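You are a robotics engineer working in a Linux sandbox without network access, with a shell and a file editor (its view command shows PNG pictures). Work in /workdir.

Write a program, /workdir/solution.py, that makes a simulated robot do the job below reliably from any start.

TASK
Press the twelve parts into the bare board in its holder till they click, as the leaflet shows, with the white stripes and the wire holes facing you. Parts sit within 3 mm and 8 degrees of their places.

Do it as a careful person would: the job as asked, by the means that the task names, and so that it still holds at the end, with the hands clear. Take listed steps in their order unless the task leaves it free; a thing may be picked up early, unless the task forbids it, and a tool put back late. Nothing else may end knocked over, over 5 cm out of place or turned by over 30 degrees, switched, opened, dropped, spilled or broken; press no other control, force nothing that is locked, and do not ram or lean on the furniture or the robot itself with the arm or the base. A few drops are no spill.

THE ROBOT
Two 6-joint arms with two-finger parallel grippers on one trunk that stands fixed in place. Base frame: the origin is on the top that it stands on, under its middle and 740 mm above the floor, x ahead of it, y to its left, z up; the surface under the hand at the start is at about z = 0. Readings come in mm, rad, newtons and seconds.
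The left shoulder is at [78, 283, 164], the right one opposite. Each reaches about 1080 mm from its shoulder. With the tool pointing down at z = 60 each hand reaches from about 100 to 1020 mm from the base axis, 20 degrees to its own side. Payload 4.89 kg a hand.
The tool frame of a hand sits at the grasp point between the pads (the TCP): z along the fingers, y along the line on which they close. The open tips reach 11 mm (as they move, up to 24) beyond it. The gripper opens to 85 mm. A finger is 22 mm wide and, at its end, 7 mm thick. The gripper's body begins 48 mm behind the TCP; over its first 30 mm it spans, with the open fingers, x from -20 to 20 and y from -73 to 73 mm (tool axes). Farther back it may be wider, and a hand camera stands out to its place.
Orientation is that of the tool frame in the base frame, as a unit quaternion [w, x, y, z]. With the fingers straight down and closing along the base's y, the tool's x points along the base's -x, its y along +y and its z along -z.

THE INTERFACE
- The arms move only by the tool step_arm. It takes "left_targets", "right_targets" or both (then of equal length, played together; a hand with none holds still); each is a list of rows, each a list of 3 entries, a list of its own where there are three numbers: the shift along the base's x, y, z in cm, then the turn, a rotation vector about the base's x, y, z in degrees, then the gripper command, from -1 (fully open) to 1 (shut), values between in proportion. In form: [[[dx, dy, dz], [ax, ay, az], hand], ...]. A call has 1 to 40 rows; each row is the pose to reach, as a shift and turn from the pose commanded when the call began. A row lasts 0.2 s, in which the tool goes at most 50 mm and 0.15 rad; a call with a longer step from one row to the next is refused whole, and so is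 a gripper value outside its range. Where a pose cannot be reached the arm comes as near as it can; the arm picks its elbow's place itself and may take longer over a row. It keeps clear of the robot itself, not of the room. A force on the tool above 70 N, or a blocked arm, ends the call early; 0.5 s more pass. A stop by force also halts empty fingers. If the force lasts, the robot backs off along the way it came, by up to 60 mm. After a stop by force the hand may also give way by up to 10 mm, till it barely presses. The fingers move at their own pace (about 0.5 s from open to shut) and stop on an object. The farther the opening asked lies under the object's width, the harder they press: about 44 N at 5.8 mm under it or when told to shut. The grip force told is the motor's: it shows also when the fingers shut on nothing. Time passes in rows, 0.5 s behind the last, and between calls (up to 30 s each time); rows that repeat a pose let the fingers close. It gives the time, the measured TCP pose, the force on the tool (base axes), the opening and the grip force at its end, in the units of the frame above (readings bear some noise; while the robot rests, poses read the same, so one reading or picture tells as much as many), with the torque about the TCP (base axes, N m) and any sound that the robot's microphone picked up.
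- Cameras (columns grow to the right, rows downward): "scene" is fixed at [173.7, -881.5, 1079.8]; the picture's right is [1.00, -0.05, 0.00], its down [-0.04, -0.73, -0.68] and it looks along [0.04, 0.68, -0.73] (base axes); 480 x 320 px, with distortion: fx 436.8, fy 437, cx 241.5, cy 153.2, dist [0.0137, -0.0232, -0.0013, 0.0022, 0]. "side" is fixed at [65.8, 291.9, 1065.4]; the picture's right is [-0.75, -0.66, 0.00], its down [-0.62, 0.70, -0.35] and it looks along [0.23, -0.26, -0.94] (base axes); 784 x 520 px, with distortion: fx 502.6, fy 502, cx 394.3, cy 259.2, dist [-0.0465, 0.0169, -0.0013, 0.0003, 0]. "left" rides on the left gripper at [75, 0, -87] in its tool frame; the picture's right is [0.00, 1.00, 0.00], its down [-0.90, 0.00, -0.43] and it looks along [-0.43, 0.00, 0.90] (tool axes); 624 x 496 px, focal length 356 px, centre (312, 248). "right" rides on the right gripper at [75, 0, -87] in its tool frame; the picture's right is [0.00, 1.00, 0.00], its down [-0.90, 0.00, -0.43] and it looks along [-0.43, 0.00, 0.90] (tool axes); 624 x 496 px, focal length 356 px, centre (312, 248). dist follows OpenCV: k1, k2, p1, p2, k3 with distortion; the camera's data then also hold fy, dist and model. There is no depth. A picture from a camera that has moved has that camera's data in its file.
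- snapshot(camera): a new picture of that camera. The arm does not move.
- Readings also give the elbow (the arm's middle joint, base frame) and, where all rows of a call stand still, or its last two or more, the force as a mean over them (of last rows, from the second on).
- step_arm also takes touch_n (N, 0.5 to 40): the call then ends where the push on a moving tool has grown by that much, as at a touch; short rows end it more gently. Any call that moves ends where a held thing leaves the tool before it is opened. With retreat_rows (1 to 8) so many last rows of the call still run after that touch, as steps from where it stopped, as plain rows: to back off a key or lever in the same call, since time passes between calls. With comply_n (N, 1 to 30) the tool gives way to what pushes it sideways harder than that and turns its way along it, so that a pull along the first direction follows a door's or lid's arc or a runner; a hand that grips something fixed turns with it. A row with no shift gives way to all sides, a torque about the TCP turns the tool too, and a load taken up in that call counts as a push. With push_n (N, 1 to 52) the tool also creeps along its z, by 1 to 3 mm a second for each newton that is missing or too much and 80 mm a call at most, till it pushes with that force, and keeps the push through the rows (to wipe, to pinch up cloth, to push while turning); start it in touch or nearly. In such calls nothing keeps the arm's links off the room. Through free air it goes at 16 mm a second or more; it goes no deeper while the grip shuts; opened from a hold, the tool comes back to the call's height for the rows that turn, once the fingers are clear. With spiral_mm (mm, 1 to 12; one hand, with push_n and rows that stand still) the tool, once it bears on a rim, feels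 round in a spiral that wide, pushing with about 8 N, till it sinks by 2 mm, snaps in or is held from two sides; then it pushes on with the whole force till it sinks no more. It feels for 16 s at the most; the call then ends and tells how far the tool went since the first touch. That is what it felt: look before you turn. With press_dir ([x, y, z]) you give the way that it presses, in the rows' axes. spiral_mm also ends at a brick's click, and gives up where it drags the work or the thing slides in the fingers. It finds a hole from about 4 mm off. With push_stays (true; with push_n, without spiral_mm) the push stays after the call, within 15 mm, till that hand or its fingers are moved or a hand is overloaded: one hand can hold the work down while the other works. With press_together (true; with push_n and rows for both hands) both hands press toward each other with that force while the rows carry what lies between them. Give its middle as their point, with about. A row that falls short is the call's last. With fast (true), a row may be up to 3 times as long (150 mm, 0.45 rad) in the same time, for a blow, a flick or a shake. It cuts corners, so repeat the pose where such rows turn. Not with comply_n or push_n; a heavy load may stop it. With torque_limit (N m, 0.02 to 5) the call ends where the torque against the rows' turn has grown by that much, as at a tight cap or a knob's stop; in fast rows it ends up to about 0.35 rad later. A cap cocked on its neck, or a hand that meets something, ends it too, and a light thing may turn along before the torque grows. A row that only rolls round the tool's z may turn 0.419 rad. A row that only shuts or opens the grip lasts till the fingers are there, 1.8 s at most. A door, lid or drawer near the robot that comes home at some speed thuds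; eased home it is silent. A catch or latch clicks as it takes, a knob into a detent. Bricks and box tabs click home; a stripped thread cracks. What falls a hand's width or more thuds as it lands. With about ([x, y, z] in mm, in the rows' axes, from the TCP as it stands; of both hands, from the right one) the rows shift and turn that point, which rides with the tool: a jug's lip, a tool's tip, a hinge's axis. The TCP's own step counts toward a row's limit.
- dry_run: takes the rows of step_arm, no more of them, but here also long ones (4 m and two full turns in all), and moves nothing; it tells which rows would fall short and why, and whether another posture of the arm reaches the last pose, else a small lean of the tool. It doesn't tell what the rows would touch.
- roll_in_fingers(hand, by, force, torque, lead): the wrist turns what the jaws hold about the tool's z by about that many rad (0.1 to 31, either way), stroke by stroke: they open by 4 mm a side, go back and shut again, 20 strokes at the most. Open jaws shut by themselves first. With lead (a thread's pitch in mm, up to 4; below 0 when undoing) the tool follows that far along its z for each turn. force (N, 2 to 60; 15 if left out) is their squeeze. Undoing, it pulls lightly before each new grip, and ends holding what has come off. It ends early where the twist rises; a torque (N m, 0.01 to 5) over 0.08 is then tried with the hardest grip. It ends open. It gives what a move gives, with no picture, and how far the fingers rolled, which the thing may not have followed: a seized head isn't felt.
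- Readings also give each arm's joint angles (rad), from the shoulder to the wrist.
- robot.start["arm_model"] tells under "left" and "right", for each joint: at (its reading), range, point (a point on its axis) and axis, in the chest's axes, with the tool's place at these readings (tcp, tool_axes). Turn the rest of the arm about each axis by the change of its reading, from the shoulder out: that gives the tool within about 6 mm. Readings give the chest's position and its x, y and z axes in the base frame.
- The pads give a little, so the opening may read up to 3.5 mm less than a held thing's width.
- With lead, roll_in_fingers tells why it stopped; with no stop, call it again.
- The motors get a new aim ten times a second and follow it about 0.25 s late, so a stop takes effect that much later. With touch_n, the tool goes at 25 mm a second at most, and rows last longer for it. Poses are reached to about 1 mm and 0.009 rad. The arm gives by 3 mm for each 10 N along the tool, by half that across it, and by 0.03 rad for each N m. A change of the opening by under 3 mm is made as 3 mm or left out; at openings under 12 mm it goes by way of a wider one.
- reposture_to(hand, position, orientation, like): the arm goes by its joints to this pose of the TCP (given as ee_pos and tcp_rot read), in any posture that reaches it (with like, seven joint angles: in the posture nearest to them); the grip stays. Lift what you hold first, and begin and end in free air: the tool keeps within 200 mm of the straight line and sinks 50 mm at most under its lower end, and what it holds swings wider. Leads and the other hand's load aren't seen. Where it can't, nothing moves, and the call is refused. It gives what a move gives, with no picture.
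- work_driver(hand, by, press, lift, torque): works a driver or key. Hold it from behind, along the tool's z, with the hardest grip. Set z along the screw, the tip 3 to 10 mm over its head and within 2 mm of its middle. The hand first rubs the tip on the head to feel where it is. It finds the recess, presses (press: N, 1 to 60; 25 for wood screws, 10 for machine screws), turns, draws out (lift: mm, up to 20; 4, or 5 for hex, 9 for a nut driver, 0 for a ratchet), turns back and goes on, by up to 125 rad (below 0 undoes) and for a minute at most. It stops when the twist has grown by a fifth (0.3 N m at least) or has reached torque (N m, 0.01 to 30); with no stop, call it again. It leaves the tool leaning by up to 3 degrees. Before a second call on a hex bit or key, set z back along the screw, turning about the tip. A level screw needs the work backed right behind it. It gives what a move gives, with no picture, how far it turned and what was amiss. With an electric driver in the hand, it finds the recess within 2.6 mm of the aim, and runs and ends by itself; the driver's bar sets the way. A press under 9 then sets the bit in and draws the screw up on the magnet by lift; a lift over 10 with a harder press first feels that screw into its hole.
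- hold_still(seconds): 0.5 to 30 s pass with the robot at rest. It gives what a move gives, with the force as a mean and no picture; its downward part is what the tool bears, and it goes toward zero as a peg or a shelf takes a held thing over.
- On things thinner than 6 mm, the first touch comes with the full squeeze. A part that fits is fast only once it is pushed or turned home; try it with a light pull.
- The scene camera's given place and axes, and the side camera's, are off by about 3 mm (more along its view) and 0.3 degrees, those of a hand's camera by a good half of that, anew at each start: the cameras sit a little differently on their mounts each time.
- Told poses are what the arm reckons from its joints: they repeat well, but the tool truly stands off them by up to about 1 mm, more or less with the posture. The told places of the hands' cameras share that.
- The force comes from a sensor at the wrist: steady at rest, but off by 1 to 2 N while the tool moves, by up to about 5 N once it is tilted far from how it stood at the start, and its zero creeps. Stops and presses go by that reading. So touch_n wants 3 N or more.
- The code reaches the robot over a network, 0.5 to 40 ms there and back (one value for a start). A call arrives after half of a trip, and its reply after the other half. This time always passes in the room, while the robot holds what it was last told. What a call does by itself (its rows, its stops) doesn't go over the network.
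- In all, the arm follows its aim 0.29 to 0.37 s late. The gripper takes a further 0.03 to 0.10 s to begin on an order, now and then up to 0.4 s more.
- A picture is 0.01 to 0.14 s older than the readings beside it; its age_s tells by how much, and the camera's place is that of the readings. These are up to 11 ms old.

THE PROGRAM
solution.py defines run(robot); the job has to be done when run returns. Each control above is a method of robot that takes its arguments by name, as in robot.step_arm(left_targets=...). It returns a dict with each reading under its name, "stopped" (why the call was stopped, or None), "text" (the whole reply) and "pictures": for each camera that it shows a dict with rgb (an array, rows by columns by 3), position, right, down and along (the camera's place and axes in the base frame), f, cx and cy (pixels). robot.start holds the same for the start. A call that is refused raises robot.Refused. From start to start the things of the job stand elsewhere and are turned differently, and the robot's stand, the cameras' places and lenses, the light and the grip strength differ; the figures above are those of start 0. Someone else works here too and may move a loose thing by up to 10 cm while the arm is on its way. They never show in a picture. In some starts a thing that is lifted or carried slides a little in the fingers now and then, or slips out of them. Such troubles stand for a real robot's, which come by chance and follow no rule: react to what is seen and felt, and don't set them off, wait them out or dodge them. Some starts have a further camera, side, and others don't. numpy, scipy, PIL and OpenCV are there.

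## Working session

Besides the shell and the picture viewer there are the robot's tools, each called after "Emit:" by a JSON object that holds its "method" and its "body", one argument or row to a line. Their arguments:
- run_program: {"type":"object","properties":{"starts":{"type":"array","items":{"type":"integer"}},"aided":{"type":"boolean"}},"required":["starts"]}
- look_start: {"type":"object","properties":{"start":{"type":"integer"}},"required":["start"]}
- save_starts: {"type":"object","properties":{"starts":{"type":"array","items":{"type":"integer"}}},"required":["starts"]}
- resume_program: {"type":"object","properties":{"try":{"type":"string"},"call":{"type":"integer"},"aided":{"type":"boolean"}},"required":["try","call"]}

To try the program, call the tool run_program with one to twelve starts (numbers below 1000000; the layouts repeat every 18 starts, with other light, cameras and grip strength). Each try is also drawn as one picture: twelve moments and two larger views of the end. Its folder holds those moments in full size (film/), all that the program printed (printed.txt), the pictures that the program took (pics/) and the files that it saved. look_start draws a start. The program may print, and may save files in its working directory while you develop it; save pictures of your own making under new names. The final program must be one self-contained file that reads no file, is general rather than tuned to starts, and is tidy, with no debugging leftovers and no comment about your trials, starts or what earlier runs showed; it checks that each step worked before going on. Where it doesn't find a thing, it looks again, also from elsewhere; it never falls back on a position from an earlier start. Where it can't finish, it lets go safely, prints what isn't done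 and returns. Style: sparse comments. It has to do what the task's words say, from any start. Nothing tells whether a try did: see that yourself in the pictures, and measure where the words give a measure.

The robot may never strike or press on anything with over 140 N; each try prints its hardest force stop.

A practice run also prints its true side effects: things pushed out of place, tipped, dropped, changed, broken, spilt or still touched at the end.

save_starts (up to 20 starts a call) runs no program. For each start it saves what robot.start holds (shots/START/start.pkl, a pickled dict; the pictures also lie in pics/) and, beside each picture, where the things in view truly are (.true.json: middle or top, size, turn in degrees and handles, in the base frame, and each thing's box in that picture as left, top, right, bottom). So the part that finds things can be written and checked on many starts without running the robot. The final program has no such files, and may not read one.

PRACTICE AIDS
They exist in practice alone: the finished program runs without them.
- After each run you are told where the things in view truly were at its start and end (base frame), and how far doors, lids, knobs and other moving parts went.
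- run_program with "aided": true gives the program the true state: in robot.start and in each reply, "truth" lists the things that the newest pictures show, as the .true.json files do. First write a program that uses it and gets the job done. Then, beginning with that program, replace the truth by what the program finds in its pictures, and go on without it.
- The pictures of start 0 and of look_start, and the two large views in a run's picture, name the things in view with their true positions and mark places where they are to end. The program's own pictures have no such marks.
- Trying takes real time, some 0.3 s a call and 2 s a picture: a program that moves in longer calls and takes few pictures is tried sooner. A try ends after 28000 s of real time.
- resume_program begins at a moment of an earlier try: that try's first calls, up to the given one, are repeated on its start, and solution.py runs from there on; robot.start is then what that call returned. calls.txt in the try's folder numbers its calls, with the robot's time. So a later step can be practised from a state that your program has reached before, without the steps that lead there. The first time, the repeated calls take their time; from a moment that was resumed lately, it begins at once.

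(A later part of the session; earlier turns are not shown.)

Emit:
{"method": "run_program", "body": {
  "starts": [0,27,22],
  "aided": true
}}

```text
start 0: the program ran to its end; ended at 551 s after 299 calls; force stops 0; side effects: none; picture: runs/011_start0/film.png
truly, at the start (base frame, mm): black capacitor middle [261.0, 409.0, 31.0], turned -83.0 degrees; black capacitor middle [346.0, -366.0, 31.0], turned 171.0 degrees; yellow transformer middle [277.0, 274.0, 27.0], turned 7.0 degrees; heat sink middle [368.0, -232.0, 28.0], turned -99.0 degrees; copper choke middle [202.0, 265.0, 26.0], turned -83.0 degrees; red film capacitor middle [293.0, -220.0, 19.0], turned -9.0 degrees; brown capacitor middle [194.0, 332.0, 23.0], turned 7.0 degrees; brown capacitor middle [357.0, -299.0, 23.0], turned -99.0 degrees; blue relay middle [269.0, 342.0, 21.0], turned -83.0 degrees; blue relay middle [271.0, -354.0, 21.0], turned -99.0 degrees; orange terminal block middle [185.0, 400.0, 20.0], turned -83.0 degrees; grey terminal block middle [282.0, -287.0, 20.0], turned -99.0 degrees; leaflet middle [563.0, 30.0, 133.0], turned -99.0 degrees; right parts tray middle [319.0, -293.0, 6.0], turned -99.0 degrees; left parts tray middle [231.0, 337.0, 6.0], turned -83.0 degrees
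truly, at the end (base frame, mm): black capacitor middle [358.0, 64.0, 50.0], turned -90.0 degrees; black capacitor middle [358.0, 110.0, 50.0], turned -90.0 degrees; yellow transformer middle [356.0, 12.0, 46.0], turned -90.0 degrees; heat sink middle [362.0, -55.0, 47.0], turned -90.0 degrees; copper choke middle [306.0, 104.0, 45.0], turned -90.0 degrees; red film capacitor middle [306.0, 50.0, 38.0], turned 89.0 degrees; brown capacitor middle [310.0, -60.0, 42.0], turned -89.0 degrees; brown capacitor middle [310.0, -16.0, 42.0], turned -90.0 degrees; blue relay middle [258.0, 50.0, 40.0], turned -90.0 degrees; blue relay middle [258.0, -2.0, 40.0], turned -90.0 degrees; orange terminal block middle [254.0, 104.0, 39.0], turned -88.0 degrees; grey terminal block middle [254.0, -60.0, 39.0], turned -91.0 degrees; right parts tray middle [319.0, -293.0, 6.0], turned -99.0 degrees; left parts tray middle [231.0, 337.0, 6.0], turned -83.0 degrees

start 27: the program ran to its end; ended at 539 s after 290 calls; force stops 0; side effects: none; picture: runs/011_start27/film.png
truly, at the start (base frame, mm): black capacitor middle [249.0, 318.0, 31.0], turned -84.0 degrees; black capacitor middle [355.0, -476.0, 31.0], turned 176.0 degrees; yellow transformer middle [264.0, 183.0, 27.0], turned 6.0 degrees; heat sink middle [365.0, -341.0, 28.0], turned -94.0 degrees; copper choke middle [188.0, 175.0, 26.0], turned -84.0 degrees; red film capacitor middle [289.0, -335.0, 19.0], turned -4.0 degrees; brown capacitor middle [181.0, 242.0, 23.0], turned 6.0 degrees; brown capacitor middle [360.0, -409.0, 23.0], turned -94.0 degrees; blue relay middle [256.0, 250.0, 21.0], turned -84.0 degrees; blue relay middle [279.0, -471.0, 21.0], turned -94.0 degrees; orange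 terminal block middle [173.0, 310.0, 20.0], turned -84.0 degrees; grey terminal block middle [284.0, -403.0, 20.0], turned -94.0 degrees; leaflet middle [559.0, -131.0, 133.0], turned -94.0 degrees; right parts tray middle [322.0, -406.0, 6.0], turned -94.0 degrees
truly, at the end (base frame, mm): black capacitor middle [358.0, 10.0, 50.0], turned -91.0 degrees; black capacitor middle [358.0, -36.0, 50.0], turned -90.0 degrees; yellow transformer middle [356.0, -88.0, 46.0], turned -90.0 degrees; heat sink middle [362.0, -155.0, 47.0], turned -90.0 degrees; copper choke middle [306.0, 4.0, 45.0], turned -90.0 degrees; red film capacitor middle [306.0, -50.0, 38.0], turned -90.0 degrees; brown capacitor middle [310.0, -160.0, 42.0], turned -90.0 degrees; brown capacitor middle [310.0, -116.0, 42.0], turned -91.0 degrees; blue relay middle [258.0, -50.0, 40.0], turned -90.0 degrees; blue relay middle [258.0, -102.0, 40.0], turned -90.0 degrees; orange terminal block middle [254.0, 4.0, 39.0], turned -91.0 degrees; grey terminal block middle [254.0, -160.0, 39.0], turned -90.0 degrees; right parts tray middle [322.0, -406.0, 6.0], turned -94.0 degrees; left parts tray middle [219.0, 246.0, 6.0], turned -84.0 degrees; leaflet middle [559.0, -131.0, 133.0], turned -94.0 degrees

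start 22: the program crashed; ended at 362 s after 192 calls; force stops 0; side effects: none; picture: runs/011_start22/film.png
truly, at the start (base frame, mm): black capacitor middle [362.0, 409.0, 31.0], turned -104.0 degrees; black capacitor middle [340.0, -367.0, 31.0], turned -158.0 degrees; yellow transformer middle [330.0, 277.0, 27.0], turned -14.0 degrees; heat sink middle [289.0, -241.0, 28.0], turned -68.0 degrees; copper choke middle [256.0, 296.0, 26.0], turned -104.0 degrees; red film capacitor middle [219.0, -270.0, 19.0], turned 22.0 degrees; brown capacitor middle [272.0, 362.0, 23.0], turned -14.0 degrees; brown capacitor middle [315.0, -304.0, 23.0], turned -68.0 degrees; blue relay middle [346.0, 343.0, 21.0], turned -104.0 degrees; blue relay middle [270.0, -396.0, 21.0], turned -68.0 degrees; orange terminal block middle [289.0, 428.0, 20.0], turned -104.0 degrees; grey terminal block middle [244.0, -333.0, 20.0], turned -68.0 degrees; leaflet middle [560.0, 71.0, 133.0], turned -97.0 degrees; left parts tray middle [309.0, 352.0, 6.0], turned -104.0 degrees
truly, at the end (base frame, mm): black capacitor middle [358.0, 110.0, 50.0], turned -90.0 degrees; black capacitor middle [358.0, 64.0, 50.0], turned -96.0 degrees; yellow transformer middle [356.0, 12.0, 46.0], turned -90.0 degrees; heat sink middle [362.0, -55.0, 48.0], turned -90.0 degrees; copper choke middle [256.0, 296.0, 26.0], turned -104.0 degrees; red film capacitor middle [219.0, -270.0, 19.0], turned 22.0 degrees; brown capacitor middle [272.0, 362.0, 23.0], turned -14.0 degrees; brown capacitor middle [315.0, -304.0, 23.0], turned -68.0 degrees; blue relay middle [346.0, 343.0, 21.0], turned -104.0 degrees; blue relay middle [270.0, -396.0, 21.0], turned -68.0 degrees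; orange terminal block middle [289.0, 428.0, 20.0], turned -104.0 degrees; grey terminal block middle [244.0, -333.0, 20.0], turned -68.0 degrees; leaflet middle [560.0, 71.0, 133.0], turned -97.0 degrees; right parts tray middle [280.0, -318.0, 6.0], turned -68.0 degrees; left parts tray middle [309.0, 352.0, 6.0], turned -104.0 degrees
 measure_grasp
    raise Trouble(f'the {part.name} has slipped out')
<run_path>.Trouble: the heat sink has slipped out

During handling of the above exception, another exception occurred:

Traceback (most recent call last):
  File "solution.py", line 1413, in run
    try: _run(spy); print('END', spy.time, 'cpu', time.process_time())
         ~~~~^^^^^
  File "solution.py", line 1283, in run
    job.fit(*todo[0])
    ~~~~~~~^^^^^^^^^^
  File "solution.py", line 1273, in fit
    self.take_stock()
    ~~~~~~~~~~~~~~~^^
  File "solution.py", line 1383, in take_stock
    s.tagged('tray', super().take_stock); print('stock', len(s.bench.parts), dict(s.missing()), 'call', s.spy.n, 't', round(s.spy.time))
    ~~~~~~~~^^^^^^^^^^^^^^^^^^^^^^^^^^^^
  File "solution.py", line 1372, in tagged
    try: return f(*a)
                ~^^^^
  File "solution.py", line 1093, in take_stock
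    part = self.hunt(name, hints or [T[:3, 3] for T in bench.trays] + [bench.board[:3, 3]])
  File "solution.py", line 1388, in hunt
    print('   hunt', name, np.round(hints).tolist()); return s.tagged('hunt', super().hunt, name, hints, name=name)
                                                             ~~~~~~~~^^^^^^^^^^^^^^^^^^^^^^^^^^^^^^^^^^^^^^^^^^^^^^
  File "solution.py", line 1372, in tagged
    try: return f(*a)
                ~^^^^
  File "solution.py", line 1115, in hunt
    matches = search(kind, views, spread_over(places, turns), loose(3, 9), 6) if views else []
              ~~~~~~^^^^^^^^^^^^^^^^^^^^^^^^^^^^^^^^^^^^^^^^^^^^^^^^^^^^^^^^^
  File "solution.py", line 1348, in search
    r = _search(shape, views, poses, doubt, tries)
  File "solution.py", line 397, in search
    score, found = scan(shape, views, poses, 0.8 * step), []
                   ~~~~^^^^^^^^^^^^^^^^^^^^^^^^^^^^^^^^^
  File "solution.py", line 358, in scan
    sums[:, i] += view.rate(shape.rough_sight(tuple(cells[first])), poses[i], tolerance)
                  ~~~~~~~~~^^^^^^^^^^^^^^^^^^^^^^^^^^^^^^^^^^^^^^^^^^^^^^^^^^^^^^^^^^^^^
  File "solution.py", line 334, in rate
    paint = cv2.remap(self.paints, u, v + sight.paint * height, cv2.INTER_LINEAR)
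cv2.error: OpenCV(4.12.0) /io/opencv/modules/imgproc/src/imgwarp.cpp:1703: error: (-215:Assertion failed) !_map1.empty() in function 'remap'
```

```bash
cd /workdir; ls; ls runs; wc -l src/*.py dev/*.py; cat mk.sh; cat runs/011_start22/dev.txt | cut -c1-220 | tail -80
```

```text
dev
mk.sh
pics
runs
shots
solution.py
src
start0
tmp
002_start0
003_start0
004_start8
005_start3
006_start0
007_start0
008_start11
008_start16
008_start24
008_start8
009_start0
010_start19
010_start20
010_start22
010_start23
010_start25
010_start27
010_start28
010_start8
011_start0
011_start22
011_start27
    88 src/a_geo.py
   165 src/b_parts.py
   291 src/c_view.py
   183 src/d_arm.py
   234 src/e_bench.py
   330 src/f_job.py
    26 dev/aid.py
    48 dev/base.py
    91 dev/board0.py
    22 dev/e1.py
    83 dev/e2.py
    50 dev/e3.py
    29 dev/load.py
    22 dev/probe.py
   105 dev/stats.py
    20 dev/truth0.py
    21 dev/vis.py
    14 dev/vt.py
    98 dev/watch.py
  1920 total
#!/bin/bash
cd /workdir; cat src/*.py "$@" > solution.py; python -c "import ast;ast.parse(open('solution.py').read())"; wc -l solution.py
== black capacitor right w 27 lean 0>0 cost 2.2  call 97 t 179 cpu 1
   pre s 0.60 d [-0.4  0.4  0. ] a 0.3 err [ 0.4  0.3 -0.4] yaw 0.0 tilt 0.0 open 26.8
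   hover s 0.36 d [-0.1 -0.2 -0.8] a 18.1 err [-0.3 -3.8 -6. ] yaw -7.2 tilt -0.4
   !! 108 200 ["stopped in row 3 (right hand): the force on the tool changed by as much as was asked; the commanded pose now lies on the row's line, as far along as the tool got"]
   press SNAP 4 [1.9 3.7 5.5]
   seat True s 0.53 d [-0.2 -0.4  0. ] a 5.7 err [-0.   0.4 -0.4] yaw -6.0 tilt 0.0
== yellow transformer left w 34 lean 0>0 cost 1.3  call 115 t 218 cpu 0
   pre s 0.65 d [-0.1  0.9  0. ] a 0.4 err [-0.  -1.4  0.1] yaw -0.1 tilt -0.0 open 34.0
   hover s 0.56 d [ 0.7  0.  -0.9] a 0.3 err [-0.8  0.3  1.1] yaw 0.0 tilt -0.3
   press SNAP 4 [ 0.2 -0.1 -0.8]
   seat True s 0.53 d [-0.1 -0.1  0. ] a 0.1 err [-0.7 -0.9  0.1] yaw -0.0 tilt 0.0
== heat sink right w 20 lean 0>0 cost 0.8  call 133 t 252 cpu 1
   pre s 0.55 d [ 0.3 -0.4  0. ] a 0.2 err [0.1 0.7 0.4] yaw -0.2 tilt 0.0 open 20.0
the heat sink has slipped out
trays ['[309 354 0] yaw 76 tilt 0', '[279 -318 0] yaw 112 tilt 0'] leaflet [562 71 0] yaw -97 tilt 0
   hunt heat sink [[363.0, -55.0, 66.0]]
Traceback (most recent call last):
  File "solution.py", line 1262, in fit
    self.press(part, goal)
    ~~~~~~~~~~^^^^^^^^^^^^
  File "solution.py", line 1401, in press
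    n = s.spy.n; super().press(part, goal); print('   press', 'SNAP' if part.arm.clicked else 'NOSNAP', s.spy.n - n, ((part.arm.pose @ inv(part.grasp))[:3, 3] - goal[:3, 3]).round(1))
                 ~~~~~~~~~~~~~^^^^^^^^^^^^
  File "solution.py", line 1199, in press
    seat = self.hover(part, goal, attempt == 1)
  File "solution.py", line 1190, in hover
    self.measure_grasp(part, widely)
    ~~~~~~~~~~~~~~~~~~^^^^^^^^^^^^^^
  File "solution.py", line 1398, in measure_grasp
    s.tagged('hover', super().measure_grasp, part, widely, name=part.name, guess=part.arm.pose @ inv(part.grasp))
    ~~~~~~~~^^^^^^^^^^^^^^^^^^^^^^^^^^^^^^^^^^^^^^^^^^^^^^^^^^^^^^^^^^^^^^^^^^^^^^^^^^^^^^^^^^^^^^^^^^^^^^^^^^^^^
  File "solution.py", line 1372, in tagged
    try: return f(*a)
                ~^^^^
  File "solution.py", line 1173, in measure_grasp
    raise Trouble(f'the {part.name} has slipped out')
<run_path>.Trouble: the heat sink has slipped out

During handling of the above exception, another exception occurred:

Traceback (most recent call last):
  File "solution.py", line 1413, in run
    try: _run(spy); print('END', spy.time, 'cpu', time.process_time())
         ~~~~^^^^^
  File "solution.py", line 1283, in run
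    job.fit(*todo[0])
    ~~~~~~~^^^^^^^^^^
  File "solution.py", line 1273, in fit
    self.take_stock()
    ~~~~~~~~~~~~~~~^^
  File "solution.py", line 1383, in take_stock
    s.tagged('tray', super().take_stock); print('stock', len(s.bench.parts), dict(s.missing()), 'call', s.spy.n, 't', round(s.spy.time))
    ~~~~~~~~^^^^^^^^^^^^^^^^^^^^^^^^^^^^
  File "solution.py", line 1372, in tagged
    try: return f(*a)
                ~^^^^
  File "solution.py", line 1093, in take_stock
    part = self.hunt(name, hints or [T[:3, 3] for T in bench.trays] + [bench.board[:3, 3]])
  File "solution.py", line 1388, in hunt
    print('   hunt', name, np.round(hints).tolist()); return s.tagged('hunt', super().hunt, name, hints, name=name)
                                                             ~~~~~~~~^^^^^^^^^^^^^^^^^^^^^^^^^^^^^^^^^^^^^^^^^^^^^^
  File "solution.py", line 1372, in tagged
    try: return f(*a)
                ~^^^^
  File "solution.py", line 1115, in hunt
    matches = search(kind, views, spread_over(places, turns), loose(3, 9), 6) if views else []
              ~~~~~~^^^^^^^^^^^^^^^^^^^^^^^^^^^^^^^^^^^^^^^^^^^^^^^^^^^^^^^^^
  File "solution.py", line 1348, in search
    r = _search(shape, views, poses, doubt, tries)
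  File "solution.py", line 397, in search
    score, found = scan(shape, views, poses, 0.8 * step), []
                   ~~~~^^^^^^^^^^^^^^^^^^^^^^^^^^^^^^^^^
  File "solution.py", line 358, in scan
    sums[:, i] += view.rate(shape.rough_sight(tuple(cells[first])), poses[i], tolerance)
                  ~~~~~~~~~^^^^^^^^^^^^^^^^^^^^^^^^^^^^^^^^^^^^^^^^^^^^^^^^^^^^^^^^^^^^^
  File "solution.py", line 334, in rate
    paint = cv2.remap(self.paints, u, v + sight.paint * height, cv2.INTER_LINEAR)
cv2.error: OpenCV(4.12.0) /io/opencv/modules/imgproc/src/imgwarp.cpp:1703: error: (-215:Assertion failed) !_map1.empty() in function 'remap'
```

```bash
cd /workdir; cat src/f_job.py
```

```text
# ---------------------------------------------------------------- the job


class Job:
    def __init__(self, robot):
        self.arms = [Arm(robot, 'left'), Arm(robot, 'right')]
        self.bench = Bench(self.arms)

    # Getting about

    def travel(self, arm, goal, opening=None, load=None):
        opening = arm.asked if opening is None else opening
        path = self.bench.route(arm, arm.pose, goal, load.width if load else max(opening, arm.opening), load)
        if path is None:
            raise Trouble(f'the {arm.side} hand has no free way')
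        arm.follow(path, opening, check=True)

    def rise(self, arm):
        arm.follow(line(arm.pose, shifted(arm.pose, UP * max(350 - arm.pose[2, 3], 0)), 35))

    def park(self, arm):
        if norm(arm.pose - arm.rest) > 10:
            try:
                self.travel(arm, arm.rest)
            except Trouble:
                self.rise(arm)
                arm.follow(arm.sweep(arm.pose, arm.rest), check=True)

    def take_turn(self, arm):
        self.park(self.arms[arm is self.arms[0]])

    # Looking

    def look_at(self, point, distance, yaw, pitch=25, high=0, arms=None):
        """A view of a point, from as nearly the given way as an arm can manage, in a list; empty if there is none."""
        ways = lattice(np.arange(-180, 180, 15), [0, 12, 25, 38, 50], [distance, distance + 35])
        T = np.array([aiming(point, d, y + yaw, p, high) for y, p, d in ways])
        costs = []
        for arm in self.arms:
            free = (self.bench.arm_room(arm, T, True) > 8) & (box_gap(placed(T, gripper_balls(85)), self.bench.boxes()) > 15)
            cost = (ways[:, 0] / 30) ** 2 + ((ways[:, 1] - pitch) / 14) ** 2 + (ways[:, 2] > distance) / 2
            cost += (np.maximum(arm.posture(T)[:, 1] - 500, 0) / 110) ** 2 + 2 * (norm(arm.pose - arm.rest) < 10)
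            costs.append(np.where(free & (arm in (arms or self.arms)), cost, np.inf))
        costs = np.array(costs)
        for k, i in zip(*np.unravel_index(np.argsort(costs, axis=None)[:8], costs.shape)):
            if np.isfinite(costs[k, i]):
                self.take_turn(self.arms[k])
                try:
                    self.travel(self.arms[k], T[i], 85)
                except Trouble:
                    continue
                return [self.arms[k].look()]
        return []

    def look_round(self, point, distance, yaws=(0, 110, -110), pitch=28):
        return [view for yaw in yaws for view in self.look_at(point, distance, yaw, pitch, 9)]

    def overview(self):
        x, y = self.bench.board[:2, 3]
        return [view for dx, dy, yaw in ((60, -400, 0), (30, -220, 90), (60, 0, 0), (30, 220, -90), (60, 400, 0))
                for view in self.look_at(np.array([x + dx, y + dy, 0]), 440, yaw, 0)]

    def find_furniture(self, views):
        bench, trays = self.bench, find_trays(views)
        unmoved = [T for T in trays if any(norm(T[:3, 3] - old[:3, 3]) < 12 for old in bench.trays)]
        bench.rails = [R for R in bench.rails if any(norm(R[:3, 3] - T[:3, 3]) < 100 for T in unmoved)]
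        bench.trays, bench.leaflet = trays, find_leaflet(views, bench.board)

    def measure_board(self, arm, near):
        views, boards = [], []
        for yaw in (0, 90, -90, 45, -45, 135, -135):
            for view in self.look_at(near - 15 * turn('z', yaw)[:3, 0], 215, yaw, arms=[arm]):
                board = match_board(view, near)
                if board is not None:
                    views.append(view)
                    boards.append(board)
                    near = board[:3, 3]
            if len(views) == 3:
                break
        if len(views) < 2:
            raise Trouble("the board's holes are not to be seen")
        arm.board, arm.mount = calibrate(views, boards)
        self.bench.board = arm.board

    def survey(self):
        for arm in self.arms:
            self.rise(arm)
        for arm in self.arms:
            arm.follow(arm.sweep(arm.pose, arm.rest), check=True)
        for y in (0, -250, 250):
            near = green_patch(self.look_at(np.array([340, y, 0]), 440, 0, 0))
            if near is not None:
                break
        else:
            raise Trouble('the board is not to be seen')
        self.bench.board = flat(*near, -90)
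        self.find_furniture(self.overview())
        for arm in self.arms[::-1]:
            self.measure_board(arm, self.bench.board[:3, 3])

    def missing(self):
        return Counter(name for name, _, _ in SITES) - Counter(part.name for part in self.bench.parts if part.state != 'lost')

    def take_stock(self):
        """Find all the parts that are not seated yet."""
        bench = self.bench
        earlier = [part for part in bench.parts if part.state != 'seated']
        for part in earlier:
            part.state = 'lost' if part.state == 'held' else part.state
        matches, wanted = [], set(self.missing()) | {part.name for part in earlier}
        for tray in bench.trays[::-1]:
            views = self.look_round(tray[:3, 3] + 20 * UP, 250)
            places = apply(tray, lattice(span(92, 4), span(62, 4), [RAIL_Z]))
            for name in sorted(wanted) if views else []:
                kind = KINDS[name]
                poses = spread_over(places, headings(0, 360 if kind.rounded else 180, 15))
                matches += [(score, name, T, views) for score, T in search(kind, views, poses, level(2.5, 8), 3)]
        bench.parts = [part for part in bench.parts if part.state == 'seated']
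        upright = []
        for score, name, T, views in sorted(matches, key=lambda match: -match[0]):
            part = Part(name, T)
            if score > part.kind.plain and self.missing()[name] and len(bench.unoccupied(part.middle[None])):
                bench.parts.append(part)
                upright.append((part, views))
        for part, views in upright:
            self.find_front(part, views)
            bench.note_rails(part)
        for name in self.missing().elements():
            hints = [part.middle for part in earlier if part.name == name and len(bench.unoccupied(part.middle[None]))]
            part = self.hunt(name, hints or [T[:3, 3] for T in bench.trays] + [bench.board[:3, 3]])
            bench.parts += [part] if part else []

    def find_front(self, part, views):
        if part.kind.front is None:
            return
        T, sure = facing(part.kind, views, part.pose)
        if sure < 0.08:
            views = views + self.look_round(part.middle, 190, heading(part.pose) + np.array([90, -90]), 45)
            T, sure = facing(part.kind, views, part.pose)
        part.pose = settle(part.kind, views, T, level(0.7, 2) if tilt(T) < 0.1 else loose(0.7, 1))[1]

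    def hunt(self, name, hints):
        """Search the bench for a part that may lie any way up, beginning where it was last."""
        kind, bench = KINDS[name], self.bench
        tiles = lattice([130, 290, 450], bench.board[1, 3] + span(640, 160), [0])
        tiles = tiles[np.argsort(np.min([norm(tiles - hint, axis=1) for hint in hints], 0))]
        turns = (headings(0, 360, 20)[:, None] @ rests(kind)[np.r_[:2, 2:len(rests(kind)):1 + kind.rounded]]).reshape(-1, 4, 4)
        for tile in bench.surface(np.vstack([hints, tiles])):
            views = self.look_round(tile + 10 * UP, 270, (0, 110), 15)
            places = bench.surface(tile + lattice(span(100, 5), span(100, 5), [0]))
            places = bench.unoccupied(places + 10 * UP) - 8 * UP
            matches = search(kind, views, spread_over(places, turns), loose(3, 9), 6) if views else []
            for score, T in matches[:1]:
                middle = apply(T, kind.middle)
                views = self.look_round(middle, 185) if score > 0.7 * kind.plain else []
                if len(views) > 1:
                    score, T = find_any_way_up(kind, views, middle)
                    part = Part(name, T)
                    if score > 0.92 * kind.plain and len(bench.unoccupied(part.middle[None])):
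                        return part
        return None

    # Handling

    def choose(self, name, goals):
        """A part of this name and a plan that brings it to one of the goals, or else a step nearer."""
        parts = [part for part in self.bench.parts if part.name == name and part.state == 'loose']
        direct = sorted(((part, plan) for part in parts for plan in self.bench.plans(part, part.pose, goals)),
                        key=lambda option: option[1].cost)
        detours = ((part, plan) for part in parts for plan in self.bench.detours(part, goals, AWKWARD))
        for part, plan in chain((option for option in direct if option[1].cost < AWKWARD), islice(detours, 30),
                                (option for option in direct if option[1].cost >= AWKWARD)):
            if self.workable(part, plan):
                return part, plan
        raise Trouble(f'there is no way to take a {name}' if parts else f'no {name} is to be found')

    def workable(self, part, plan):
        arm, take, put = plan.arm, part.pose @ plan.grasp, plan.goal @ plan.grasp
        part.arm, part.grasp, part.width = arm, plan.grasp, plan.width
        self.take_turn(arm)
        there = self.bench.route(arm, arm.pose, take @ BACK, plan.width + SLACK)
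        on = self.bench.route(arm, shifted(take, 10 * UP), shifted(put, HOVER * UP), plan.width, part)
        return there and on and arm.can_follow([*there[::len(there) // 12 + 1], take @ BACK, take,
                                                *on[::len(on) // 24 + 1], put], plan.width + SLACK)

    def take(self, part):
        """Go to a part, see that it is still there, and grip it."""
        arm = part.arm
        self.travel(arm, part.pose @ part.grasp @ BACK, part.width + SLACK)
        score, T = settle(part.kind, [arm.look()], part.pose, level(2, 3) if tilt(part.pose) < 0.1 else loose(1.2, 2))
        if score < 0.88 * part.kind.plain:
            raise Trouble(f'the {part.name} is not where it was')
        part.pose = T
        self.bench.note_rails(part)
        take = T @ part.grasp
        arm.follow(line(arm.pose, take @ BACK, 12) + line(take @ BACK, take, 12), touch_n=9)
        arm.grip(0)
        if abs(arm.opening - part.width) > 3.5:
            raise Trouble(f'the {part.name} is not in the grip')
        part.grasp, part.state, arm.clicked = inv(T) @ arm.pose, 'held', False

    def pull(self, part, height):
        """Lift a part with a light pull; tells whether it came."""
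        return not part.arm.feel(shifted(part.arm.pose, height * UP), 10, 5)

    def measure_grasp(self, part, widely):
        """See whether the part has slid or turned in the fingers."""
        arm, kind = part.arm, part.kind
        if not part.is_held():
            raise Trouble(f'the {part.name} has slipped out')
        views, T = [arm.look(holding=True)], arm.pose @ inv(part.grasp)
        slid = np.array([shifted(T, -drop * UP) for drop in range(0, 13, 2)])
        T = slid[(judge(kind, views, slid, 1.0) - 0.004 * np.arange(7)).argmax()]
        x, y, _ = part.grasp[:3, :3].T
        doubt = np.c_[[2.5 * T[2, :3], 0.4 * x, 0.4 * y, 0 * x], [0 * x, 0 * x, 0 * x, 0.01 * UP]]
        if widely:
            doubt = np.vstack([doubt, np.r_[3 * x, 0 * x], np.r_[0 * y, 0.08 * y]])
        score, T = settle(kind, views, T, doubt)
        if score > 0.6 * kind.plain:
            part.grasp = inv(T) @ arm.pose

    def carry(self, part, goal):
        self.travel(part.arm, shifted(goal @ part.grasp, HOVER * UP), load=part)

    def hover(self, part, goal, widely=False):
        """Line a held part up over its goal; gives the tool's pose there."""
        self.measure_grasp(part, widely)
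        put, arm = goal @ part.grasp, part.arm
        arm.follow(line(arm.pose, shifted(put, max(arm.pose[2, 3] - put[2, 3], PIN + 5) * UP), 8))
        return put

    def press(self, part, goal):
        """Press a held part into the board until it clicks."""
        arm = part.arm
        for attempt in range(3):
            seat = self.hover(part, goal, attempt == 1)
            arm.feel(shifted(seat, (PIN + 2.5) * UP), 8, 5)
            if part.is_held() and 'sank' in arm.push_down(30, 3, spiral_mm=4) and not arm.clicked:
                arm.push_down(42, 8)
            if arm.clicked or not self.pull(part, HOVER):
                return
        raise Trouble(f'the {part.name} does not go in')

    def set_down(self, part, goal):
        arm, put = part.arm, self.hover(part, goal)
        arm.feel(shifted(put, 6 * UP), 5, 5)
        arm.feel(shifted(put, -7 * UP), 4, 1.5)
        if arm.pose[2, 3] > put[2, 3] + 3 and abs(goal[2, 3] - RAIL_Z) < 0.1:
            arm.push_down(8, 3, spiral_mm=3)
        self.let_go(part, goal, 'loose')

    def let_go(self, part, T, state):
        arm = part.arm
        part.pose, part.state = T, state
        arm.grip(part.width + SLACK - 1)
        arm.follow(line(arm.pose, shifted(arm.pose, 45 * UP), 12))

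    def sits(self, part):
        """Whether a part that was just let go is seen in its place; a second look is taken from elsewhere."""
        for views in (lambda: [part.arm.look()], lambda: self.look_round(part.middle, 185)):
            score, T = settle(part.kind, views() or [part.arm.look()], part.pose, level(1.5, 3))
            if score > 0.85 * part.kind.plain and norm(T[:3, 3] - part.pose[:3, 3]) < 3 and angle(T, part.pose) < 8:
                return True
        return False

    def free_hand(self, part):
        """After trouble: put the part back where it was taken, or else just open the fingers and draw back."""
        arm = part.arm
        if part.is_held():
            try:
                self.carry(part, part.pose)
                return self.set_down(part, part.pose)
            except Trouble:
                if part.is_held():
                    arm.feel(shifted(arm.pose, -UP * min(arm.pose[2, 3], 150)), 5, 5)
        if part.state == 'held':
            part.pose, part.state = arm.pose @ inv(part.grasp), 'lost'
        arm.grip(max(arm.opening + 4, part.width + SLACK) if arm.asked < 1 else arm.asked)
        arm.feel(shifted(arm.pose, 50 * UP), 15, 5)

    def fit(self, name, x, y):
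        """Bring one part into its place, whatever happens to it on the way."""
        site = self.bench.board @ pose((x, y, 0))
        goals = [site] if KINDS[name].front is not None else [site, site @ turn('z', 180)]
        for attempt in range(10):
            part = None
            try:
                part, plan = self.choose(name, goals)
                self.take(part)
                if not any(plan.goal is goal for goal in goals):
                    if not self.pull(part, 10):
                        raise Trouble(f'the {name} is stuck')
                    self.carry(part, plan.goal)
                    self.set_down(part, plan.goal)
                    continue
                goal = part.arm.board @ inv(self.bench.board) @ plan.goal
                if self.pull(part, 10):
                    self.carry(part, goal)
                    self.press(part, goal)
                self.let_go(part, goal, 'seated')
                if self.sits(part):
                    return
                part.state = 'lost'
                raise Trouble(f'the {name} is not in its place')
            except Trouble as trouble:
                print(trouble)
                if part is not None:
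                    self.free_hand(part)
                self.find_furniture(self.overview())
                self.take_stock()
        raise Trouble(f'the {name} cannot be fitted')


def run(robot):
    job, todo = Job(robot), list(SITES)
    try:
        job.survey()
        job.take_stock()
        while todo:
            job.fit(*todo[0])
            todo.pop(0)
    except (Trouble, robot.Refused) as trouble:
        print(f'Stopped: {trouble}. Not fitted:', ', '.join(name for name, _, _ in todo))
    for arm in job.arms:
        try:
            job.park(arm)
        except (Trouble, robot.Refused) as trouble:
            print(trouble)
```

```bash
cd /workdir; cat src/a_geo.py src/b_parts.py
```

```text
"""Press the twelve parts of the mains supply board into their places, in the leaflet's order.

Lengths are in mm. A pose is a 4 x 4 matrix. The board and the parts have x to the right, y to the
back and z up; a part's origin is the middle of its underside.
"""
from collections import Counter, namedtuple
from functools import cache, cached_property
from itertools import chain, islice

import cv2
import numpy as np
from numpy.linalg import inv, norm
from scipy.optimize import least_squares
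from scipy.spatial import ConvexHull, cKDTree
from scipy.spatial.transform import Rotation

BOARD_Z = 30.0
RAIL_Z = 11.0
PIN = 4.5
UP = np.array([0.0, 0.0, 1.0])

# The leaflet's steps 2 to 7: kind of part and its place on the board.
SITES = [('black capacitor', -90, 48), ('black capacitor', -44, 48),
         ('yellow transformer', 8, 46), ('heat sink', 75, 52),
         ('copper choke', -84, -4), ('red film capacitor', -30, -4),
         ('brown capacitor', 36, 0), ('brown capacitor', 80, 0),
         ('blue relay', -30, -52), ('blue relay', 22, -52),
         ('orange terminal block', -84, -56), ('grey terminal block', 80, -56)]


class Trouble(Exception):
    """A step did not work out."""


def pose(p=(0, 0, 0), R=None):
    T = np.tile(np.eye(4), np.shape(p)[:-1] + (1, 1))
    T[..., :3, 3] = p
    if R is not None:
        T[..., :3, :3] = R.as_matrix() if isinstance(R, Rotation) else R
    return T


def flat(x, y, z=0.0, degrees=0.0):
    return pose((x, y, z), Rotation.from_euler('z', degrees, degrees=True))


def turn(axis, degrees):
    return pose(R=Rotation.from_euler(axis, degrees, degrees=True))


def twist(v):
    return pose(v[..., :3], Rotation.from_rotvec(v[..., 3:]))


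def apply(T, X):
    return np.asarray(X, float) @ np.swapaxes(T[..., :3, :3], -1, -2) + (T[:3, 3] if T.ndim == 2 else T[..., None, :3, 3])


def shifted(T, d):
    T = T.copy()
    T[..., :3, 3] += d
    return T


def heading(T):
    return np.degrees(np.arctan2(T[1, 0], T[0, 0]))


def tilt(T):
    return np.degrees(np.arccos(np.clip(T[..., 2, 2], -1, 1)))


def angle(A, B):
    return np.degrees(Rotation.from_matrix(A[:3, :3].T @ B[:3, :3]).magnitude())


def unit(v):
    return v / np.maximum(norm(v, axis=-1, keepdims=True), 1e-9)


def lattice(*axes):
    return np.stack(np.meshgrid(*axes, indexing='ij'), -1).reshape(-1, len(axes)).astype(float)


def span(half, step):
    n = int(half / step + 1e-6)
    return np.arange(-n, n + 1) * step



# ---------------------------------------------------------------- the things

Sight = namedtuple('Sight', 'points length area paint')
# Ranges of brightness, saturation (both logarithmic, against the bench top) and hue.
PAINTS = {'black': (-3, -1.25, 0, 0.5, -180, 180), 'tray': (-1.5, -0.7, 0, 0.1, -180, 180),
          'grey': (-0.8, 2, 0, 0.12, -180, 180), 'white': (-0.3, 2, 0, 0.2, -180, 180),
          'paper': (-0.5, 2, 0.19, 0.3, -90, -35), 'brown': (-1.8, -0.5, 0.22, 0.65, -30, 10), 'red': (-1.6, 0.3, 0.5, 2, -20, 10),
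          'orange': (-1.3, 0.2, 0.6, 1.3, -58, -35), 'yellow': (-1.3, 0.5, 0.55, 2, -90, -72),
          'copper': (-1.4, 0.3, 0.3, 0.85, -95, -35), 'blue': (-1.6, 0.5, 0.25, 1.5, 110, 160)}


def block(x, y, z):
    """A box's corners from its three ranges; a single number stands for plus and minus itself."""
    return lattice(*[(-a, a) if np.isscalar(a) else a for a in (x, y, z)])


def lathe(*profile, degrees=np.arange(0, 360, 12)):
    a = np.radians(degrees)
    return np.vstack([np.c_[r * np.sin(a), -r * np.cos(a), z + 0 * a] for r, z in profile])


def scatter(sizes, step):
    """Evenly spaced samples over pieces of these sizes: the piece of each, and how far into it."""
    ends = np.cumsum(sizes)
    at = np.arange(step / 2, ends[-1], step)
    piece = np.searchsorted(ends, at)
    return piece, ((ends[piece] - at) / sizes[piece])[:, None]


class Shape:
    """How a thing looks: points on the edges and faces of its convex, painted solids."""

    def __init__(self, solids):
        self.corners = corners = np.vstack([solid for _, solid in solids])
        self.middle, self.radius = (corners.min(0) + corners.max(0)) / 2, norm(np.ptp(corners, axis=0)) / 2
        self.planes, edges, faces, paints = [], [], [], []
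        for paint, solid in solids:
            hull = ConvexHull(solid)
            triangles, normals = solid[hull.simplices], hull.equations[:, :3]
            self.planes.append(np.unique(hull.equations.round(5), axis=0).astype(np.float32))
            for k in range(3):
                other = normals[hull.neighbors[:, k]]
                real = (hull.neighbors[:, k] > np.arange(len(other))) & ((normals * other).sum(1) < 0.9999)
                edges.append(np.stack([triangles[:, k - 1], triangles[:, k - 2], normals, other], 1)[real])
            if paint:
                faces.append(np.concatenate([triangles, normals[:, None]], 1))
                paints += [list(PAINTS).index(paint)] * len(normals)
        edges, faces, step = np.vstack(edges), np.vstack(faces), self.radius / 30
        i, t = scatter(norm(edges[:, 1] - edges[:, 0], axis=1), step)
        a, b, left, right = edges[i].transpose(1, 0, 2)
        self.edges = a + t * (b - a), unit(b - a), left, right
        i, t = scatter(norm(np.cross(faces[:, 1] - faces[:, 0], faces[:, 2] - faces[:, 0]), axis=1) / 2, 8 * step ** 2)
        a, b, c, normals = faces[i].transpose(1, 0, 2)
        across = np.arange(len(i))[:, None] * 0.618 % 1
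        self.faces = a + np.sqrt(t) * (b - a + across * (c - b)), normals, np.array(paints)[i]

    def unhidden(self, X, eye):
        X, free = X.astype(np.float32), np.ones(len(X), bool)
        for planes in self.planes:
            near = planes[:, :3] @ X.T + planes[:, 3:] + 0.02
            far = (planes[:, :3] @ eye + planes[:, 3]).astype(np.float32)[:, None]
            cut = near / (near - far + 1e-9)
            free &= np.where(near > 0, np.where(far > 0, 2, cut), 0).max(0) > np.where(far > 0, cut, 1).min(0)
        return free

    def sight(self, eye, most=400):
        """The edge and face points that an eye at this place sees, each with its share of the whole."""
        X, along, left, right = self.edges
        ray = unit(eye - X)
        facing = ((ray * left).sum(1) > 0.02).astype(int) + ((ray * right).sum(1) > 0.02)
        sharp = (left * right).sum(1) < 0.5
        e = np.flatnonzero((facing == 1) | (sharp & (facing == 2)))
        e = e[self.unhidden(X[e], eye)]
        e = e[::len(e) // most + 1]
        length = norm(np.cross(ray[e], along[e]), axis=1)
        Y, normals, paint = self.faces
        area = (unit(eye - Y) * normals).sum(1)
        f = np.flatnonzero(area > 0.05)
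        f = f[self.unhidden(Y[f], eye)]
        f = f[::len(f) // most + 1]
        points = np.vstack([X[e], X[e] + along[e], Y[f]])
        return Sight(np.c_[points, np.ones(len(points))].T.astype(np.float32), np.float32(length / length.sum()),
                     np.float32(area[f] / area[f].sum()), np.float32(paint[f]))

    @cache
    def rough_sight(self, direction):
        return self.sight(self.middle + 10 * self.radius * unit(np.array(direction, float)), 70)


class Kind(Shape):
    """A sort of part.

    `grips` gives, for a grip along x and along y: width, half length, bottom and top. `front` holds pairs of a light
    and a dark point, with their normals, that tell the part's front. `lines` holds closer pairs, for round parts.
    `plain` is the least score at which the part counts as plainly seen.
    """

    def __init__(self, size, pins, solids, grips=None, front=None, lines=None, plain=0.39):
        self.size, self.front, self.lines, self.rounded = np.array(size, float), front, lines, lines is not None
        self.plain, (w, d, h) = plain, size
        self.grips = grips or [(w, d / 2, 0, h), (d, w / 2, 0, h)]
        self.pins = np.unique(lattice([-pins[0], pins[0]], [-pins[1], pins[1]], [0]) + 0.0, axis=0)
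        super().__init__(solids + [(None, block(0.6, 0.6, (-PIN, 0.5)) + pin) for pin in self.pins])


def capacitor(r, h, pin, paint):
    shoulder = (r, h - 0.11 * r), (0.915 * r, h)
    stripe = lathe((r - 1, 1.4), (r + 0.1, 1.4), *np.add(shoulder, 0.1), (0.72 * r, h + 0.1), degrees=span(26, 13))
    solids = [(paint, lathe((r - 0.6, 0), (r, 0.6), *shoulder)), ('white', stripe),
              ('grey', lathe((0.735 * r, h - 1), (0.735 * r, h + 0.15))),
              (None, block(r / 2, 0.45, (h, h + 0.2))), (None, block(0.45, r / 2, (h, h + 0.25)))]

    def sleeve(*degrees):
        return np.c_[lathe((r, 0.2 * h), (r, 0.5 * h), (r, 0.8 * h), (0.81 * r, h), (0.89 * r, h), degrees=degrees),
                     lathe((1, 0), (1, 0), (1, 0), (0, 1), (0, 1), degrees=degrees)]

    def cross(aside):
        arm = lattice(np.linspace(0.25, 0.5, 3) * r, [-aside, aside], [h])
        return np.c_[np.vstack([apply(turn('z', a), arm) for a in range(0, 360, 90)]), np.tile(UP, (24, 1))]

    return Kind((2 * r, 2 * r, h), (pin, 0), solids, [(2 * r, 2, 1, h - 1)] * 2,
                np.vstack([sleeve(-14, -4, 4, 14), sleeve(-38, -44, 44, 38)]),
                np.vstack([sleeve(-23, 23), cross(0.9), sleeve(-29, 29), cross(0)]))


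def transformer():
    coil = np.vstack([block(13, 14, (8.7, 30.3)), block(10, 17, (8.7, 30.3))])
    solids = [('black', block(20.2, 17, (0, 3.8))), ('black', block(21, 8.5, (3, 36))), ('yellow', coil),
              ('yellow', block(21.2, 6.25, (3.8, 36.2))), ('black', block(14, 17.1, (30, 30.7)))]
    return Kind((42, 34, 36), (15, 12), solids, [(42, 8.5, 0, 36), (34, 11, 8, 31)])


def heat_sink():
    fins = [(None, block(0.9, 10, (0, 37.8)) + [x, 0, 0]) for x in (-20.4, -15, -9.7, 9.7, 15, 20.4)]
    return Kind((42, 20, 38), (15, 0), fins + [('grey', block(20.4, 1.5, (0, 37.7))), ('black', block(7, 5.5, (6, 25.6)))])


def choke():
    axle = pose((0, 0, 19)) @ turn('x', 90)
    ring = lathe((13.6, -7.5), (15.6, -5.9), (15.6, 5.9), (13.6, 7.5))
    solids = [('white', block(15.8, 10.3, (0, 2.3))), ('copper', apply(axle, ring)), (None, apply(axle, lathe((6.3, -7.6), (6.3, 7.6))))]
    return Kind((32, 20, 35), (12, 6), solids, [(31, 7.5, 15, 24), (15, 12, 8, 32)])


def casing(w, d, h, pins, paint):
    return Kind((w, d, h), pins, [(paint, block(w / 2, d / 2, (0, h)))], plain=0.5)


def terminal(poles, paint):
    w, solids = 6.7 * poles, []
    for x in span(w / 2, 6.7):
        solids += [('black', block(2, (-7.2, -6), (9.4, 16)) + [x, 0, 0]), (None, lathe((2.2, 21), (2.2, 21.9)) + [x, 0, 0])]
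    front = [lattice(span(w / 2, 6.7), [-7.1], heights, [0], [-1], [0]) for heights in ((4.5, 6), (12, 13.5))]
    return Kind((w, 14, 22), (3.3 * (poles - 1), 0), solids + [(paint, block(w / 2, 7.1, (0, 21.8)))], front=np.vstack(front), plain=0.5)


KINDS = {'black capacitor': capacitor(13.5, 45, 5, 'black'), 'brown capacitor': capacitor(9.1, 27.7, 4, 'brown'),
         'yellow transformer': transformer(), 'heat sink': heat_sink(), 'copper choke': choke(),
         'red film capacitor': casing(27, 13.2, 20.8, (11, 0), 'red'), 'blue relay': casing(29, 16.1, 24, (11, 5), 'blue'),
         'orange terminal block': terminal(3, 'orange'), 'grey terminal block': terminal(5, 'grey')}
HOLES = np.vstack([KINDS[name].pins + [x, y, 0] for name, x, y in SITES])
TRAY = Shape([('tray', np.vstack([block(105, 69, (0, 8)), block(99, 75, (0, 8))]))])
LEAFLET = Shape([('paper', np.vstack([block(210, 96, (0, 0.5)), block(210, (38, 39), (264, 265))]))])
```

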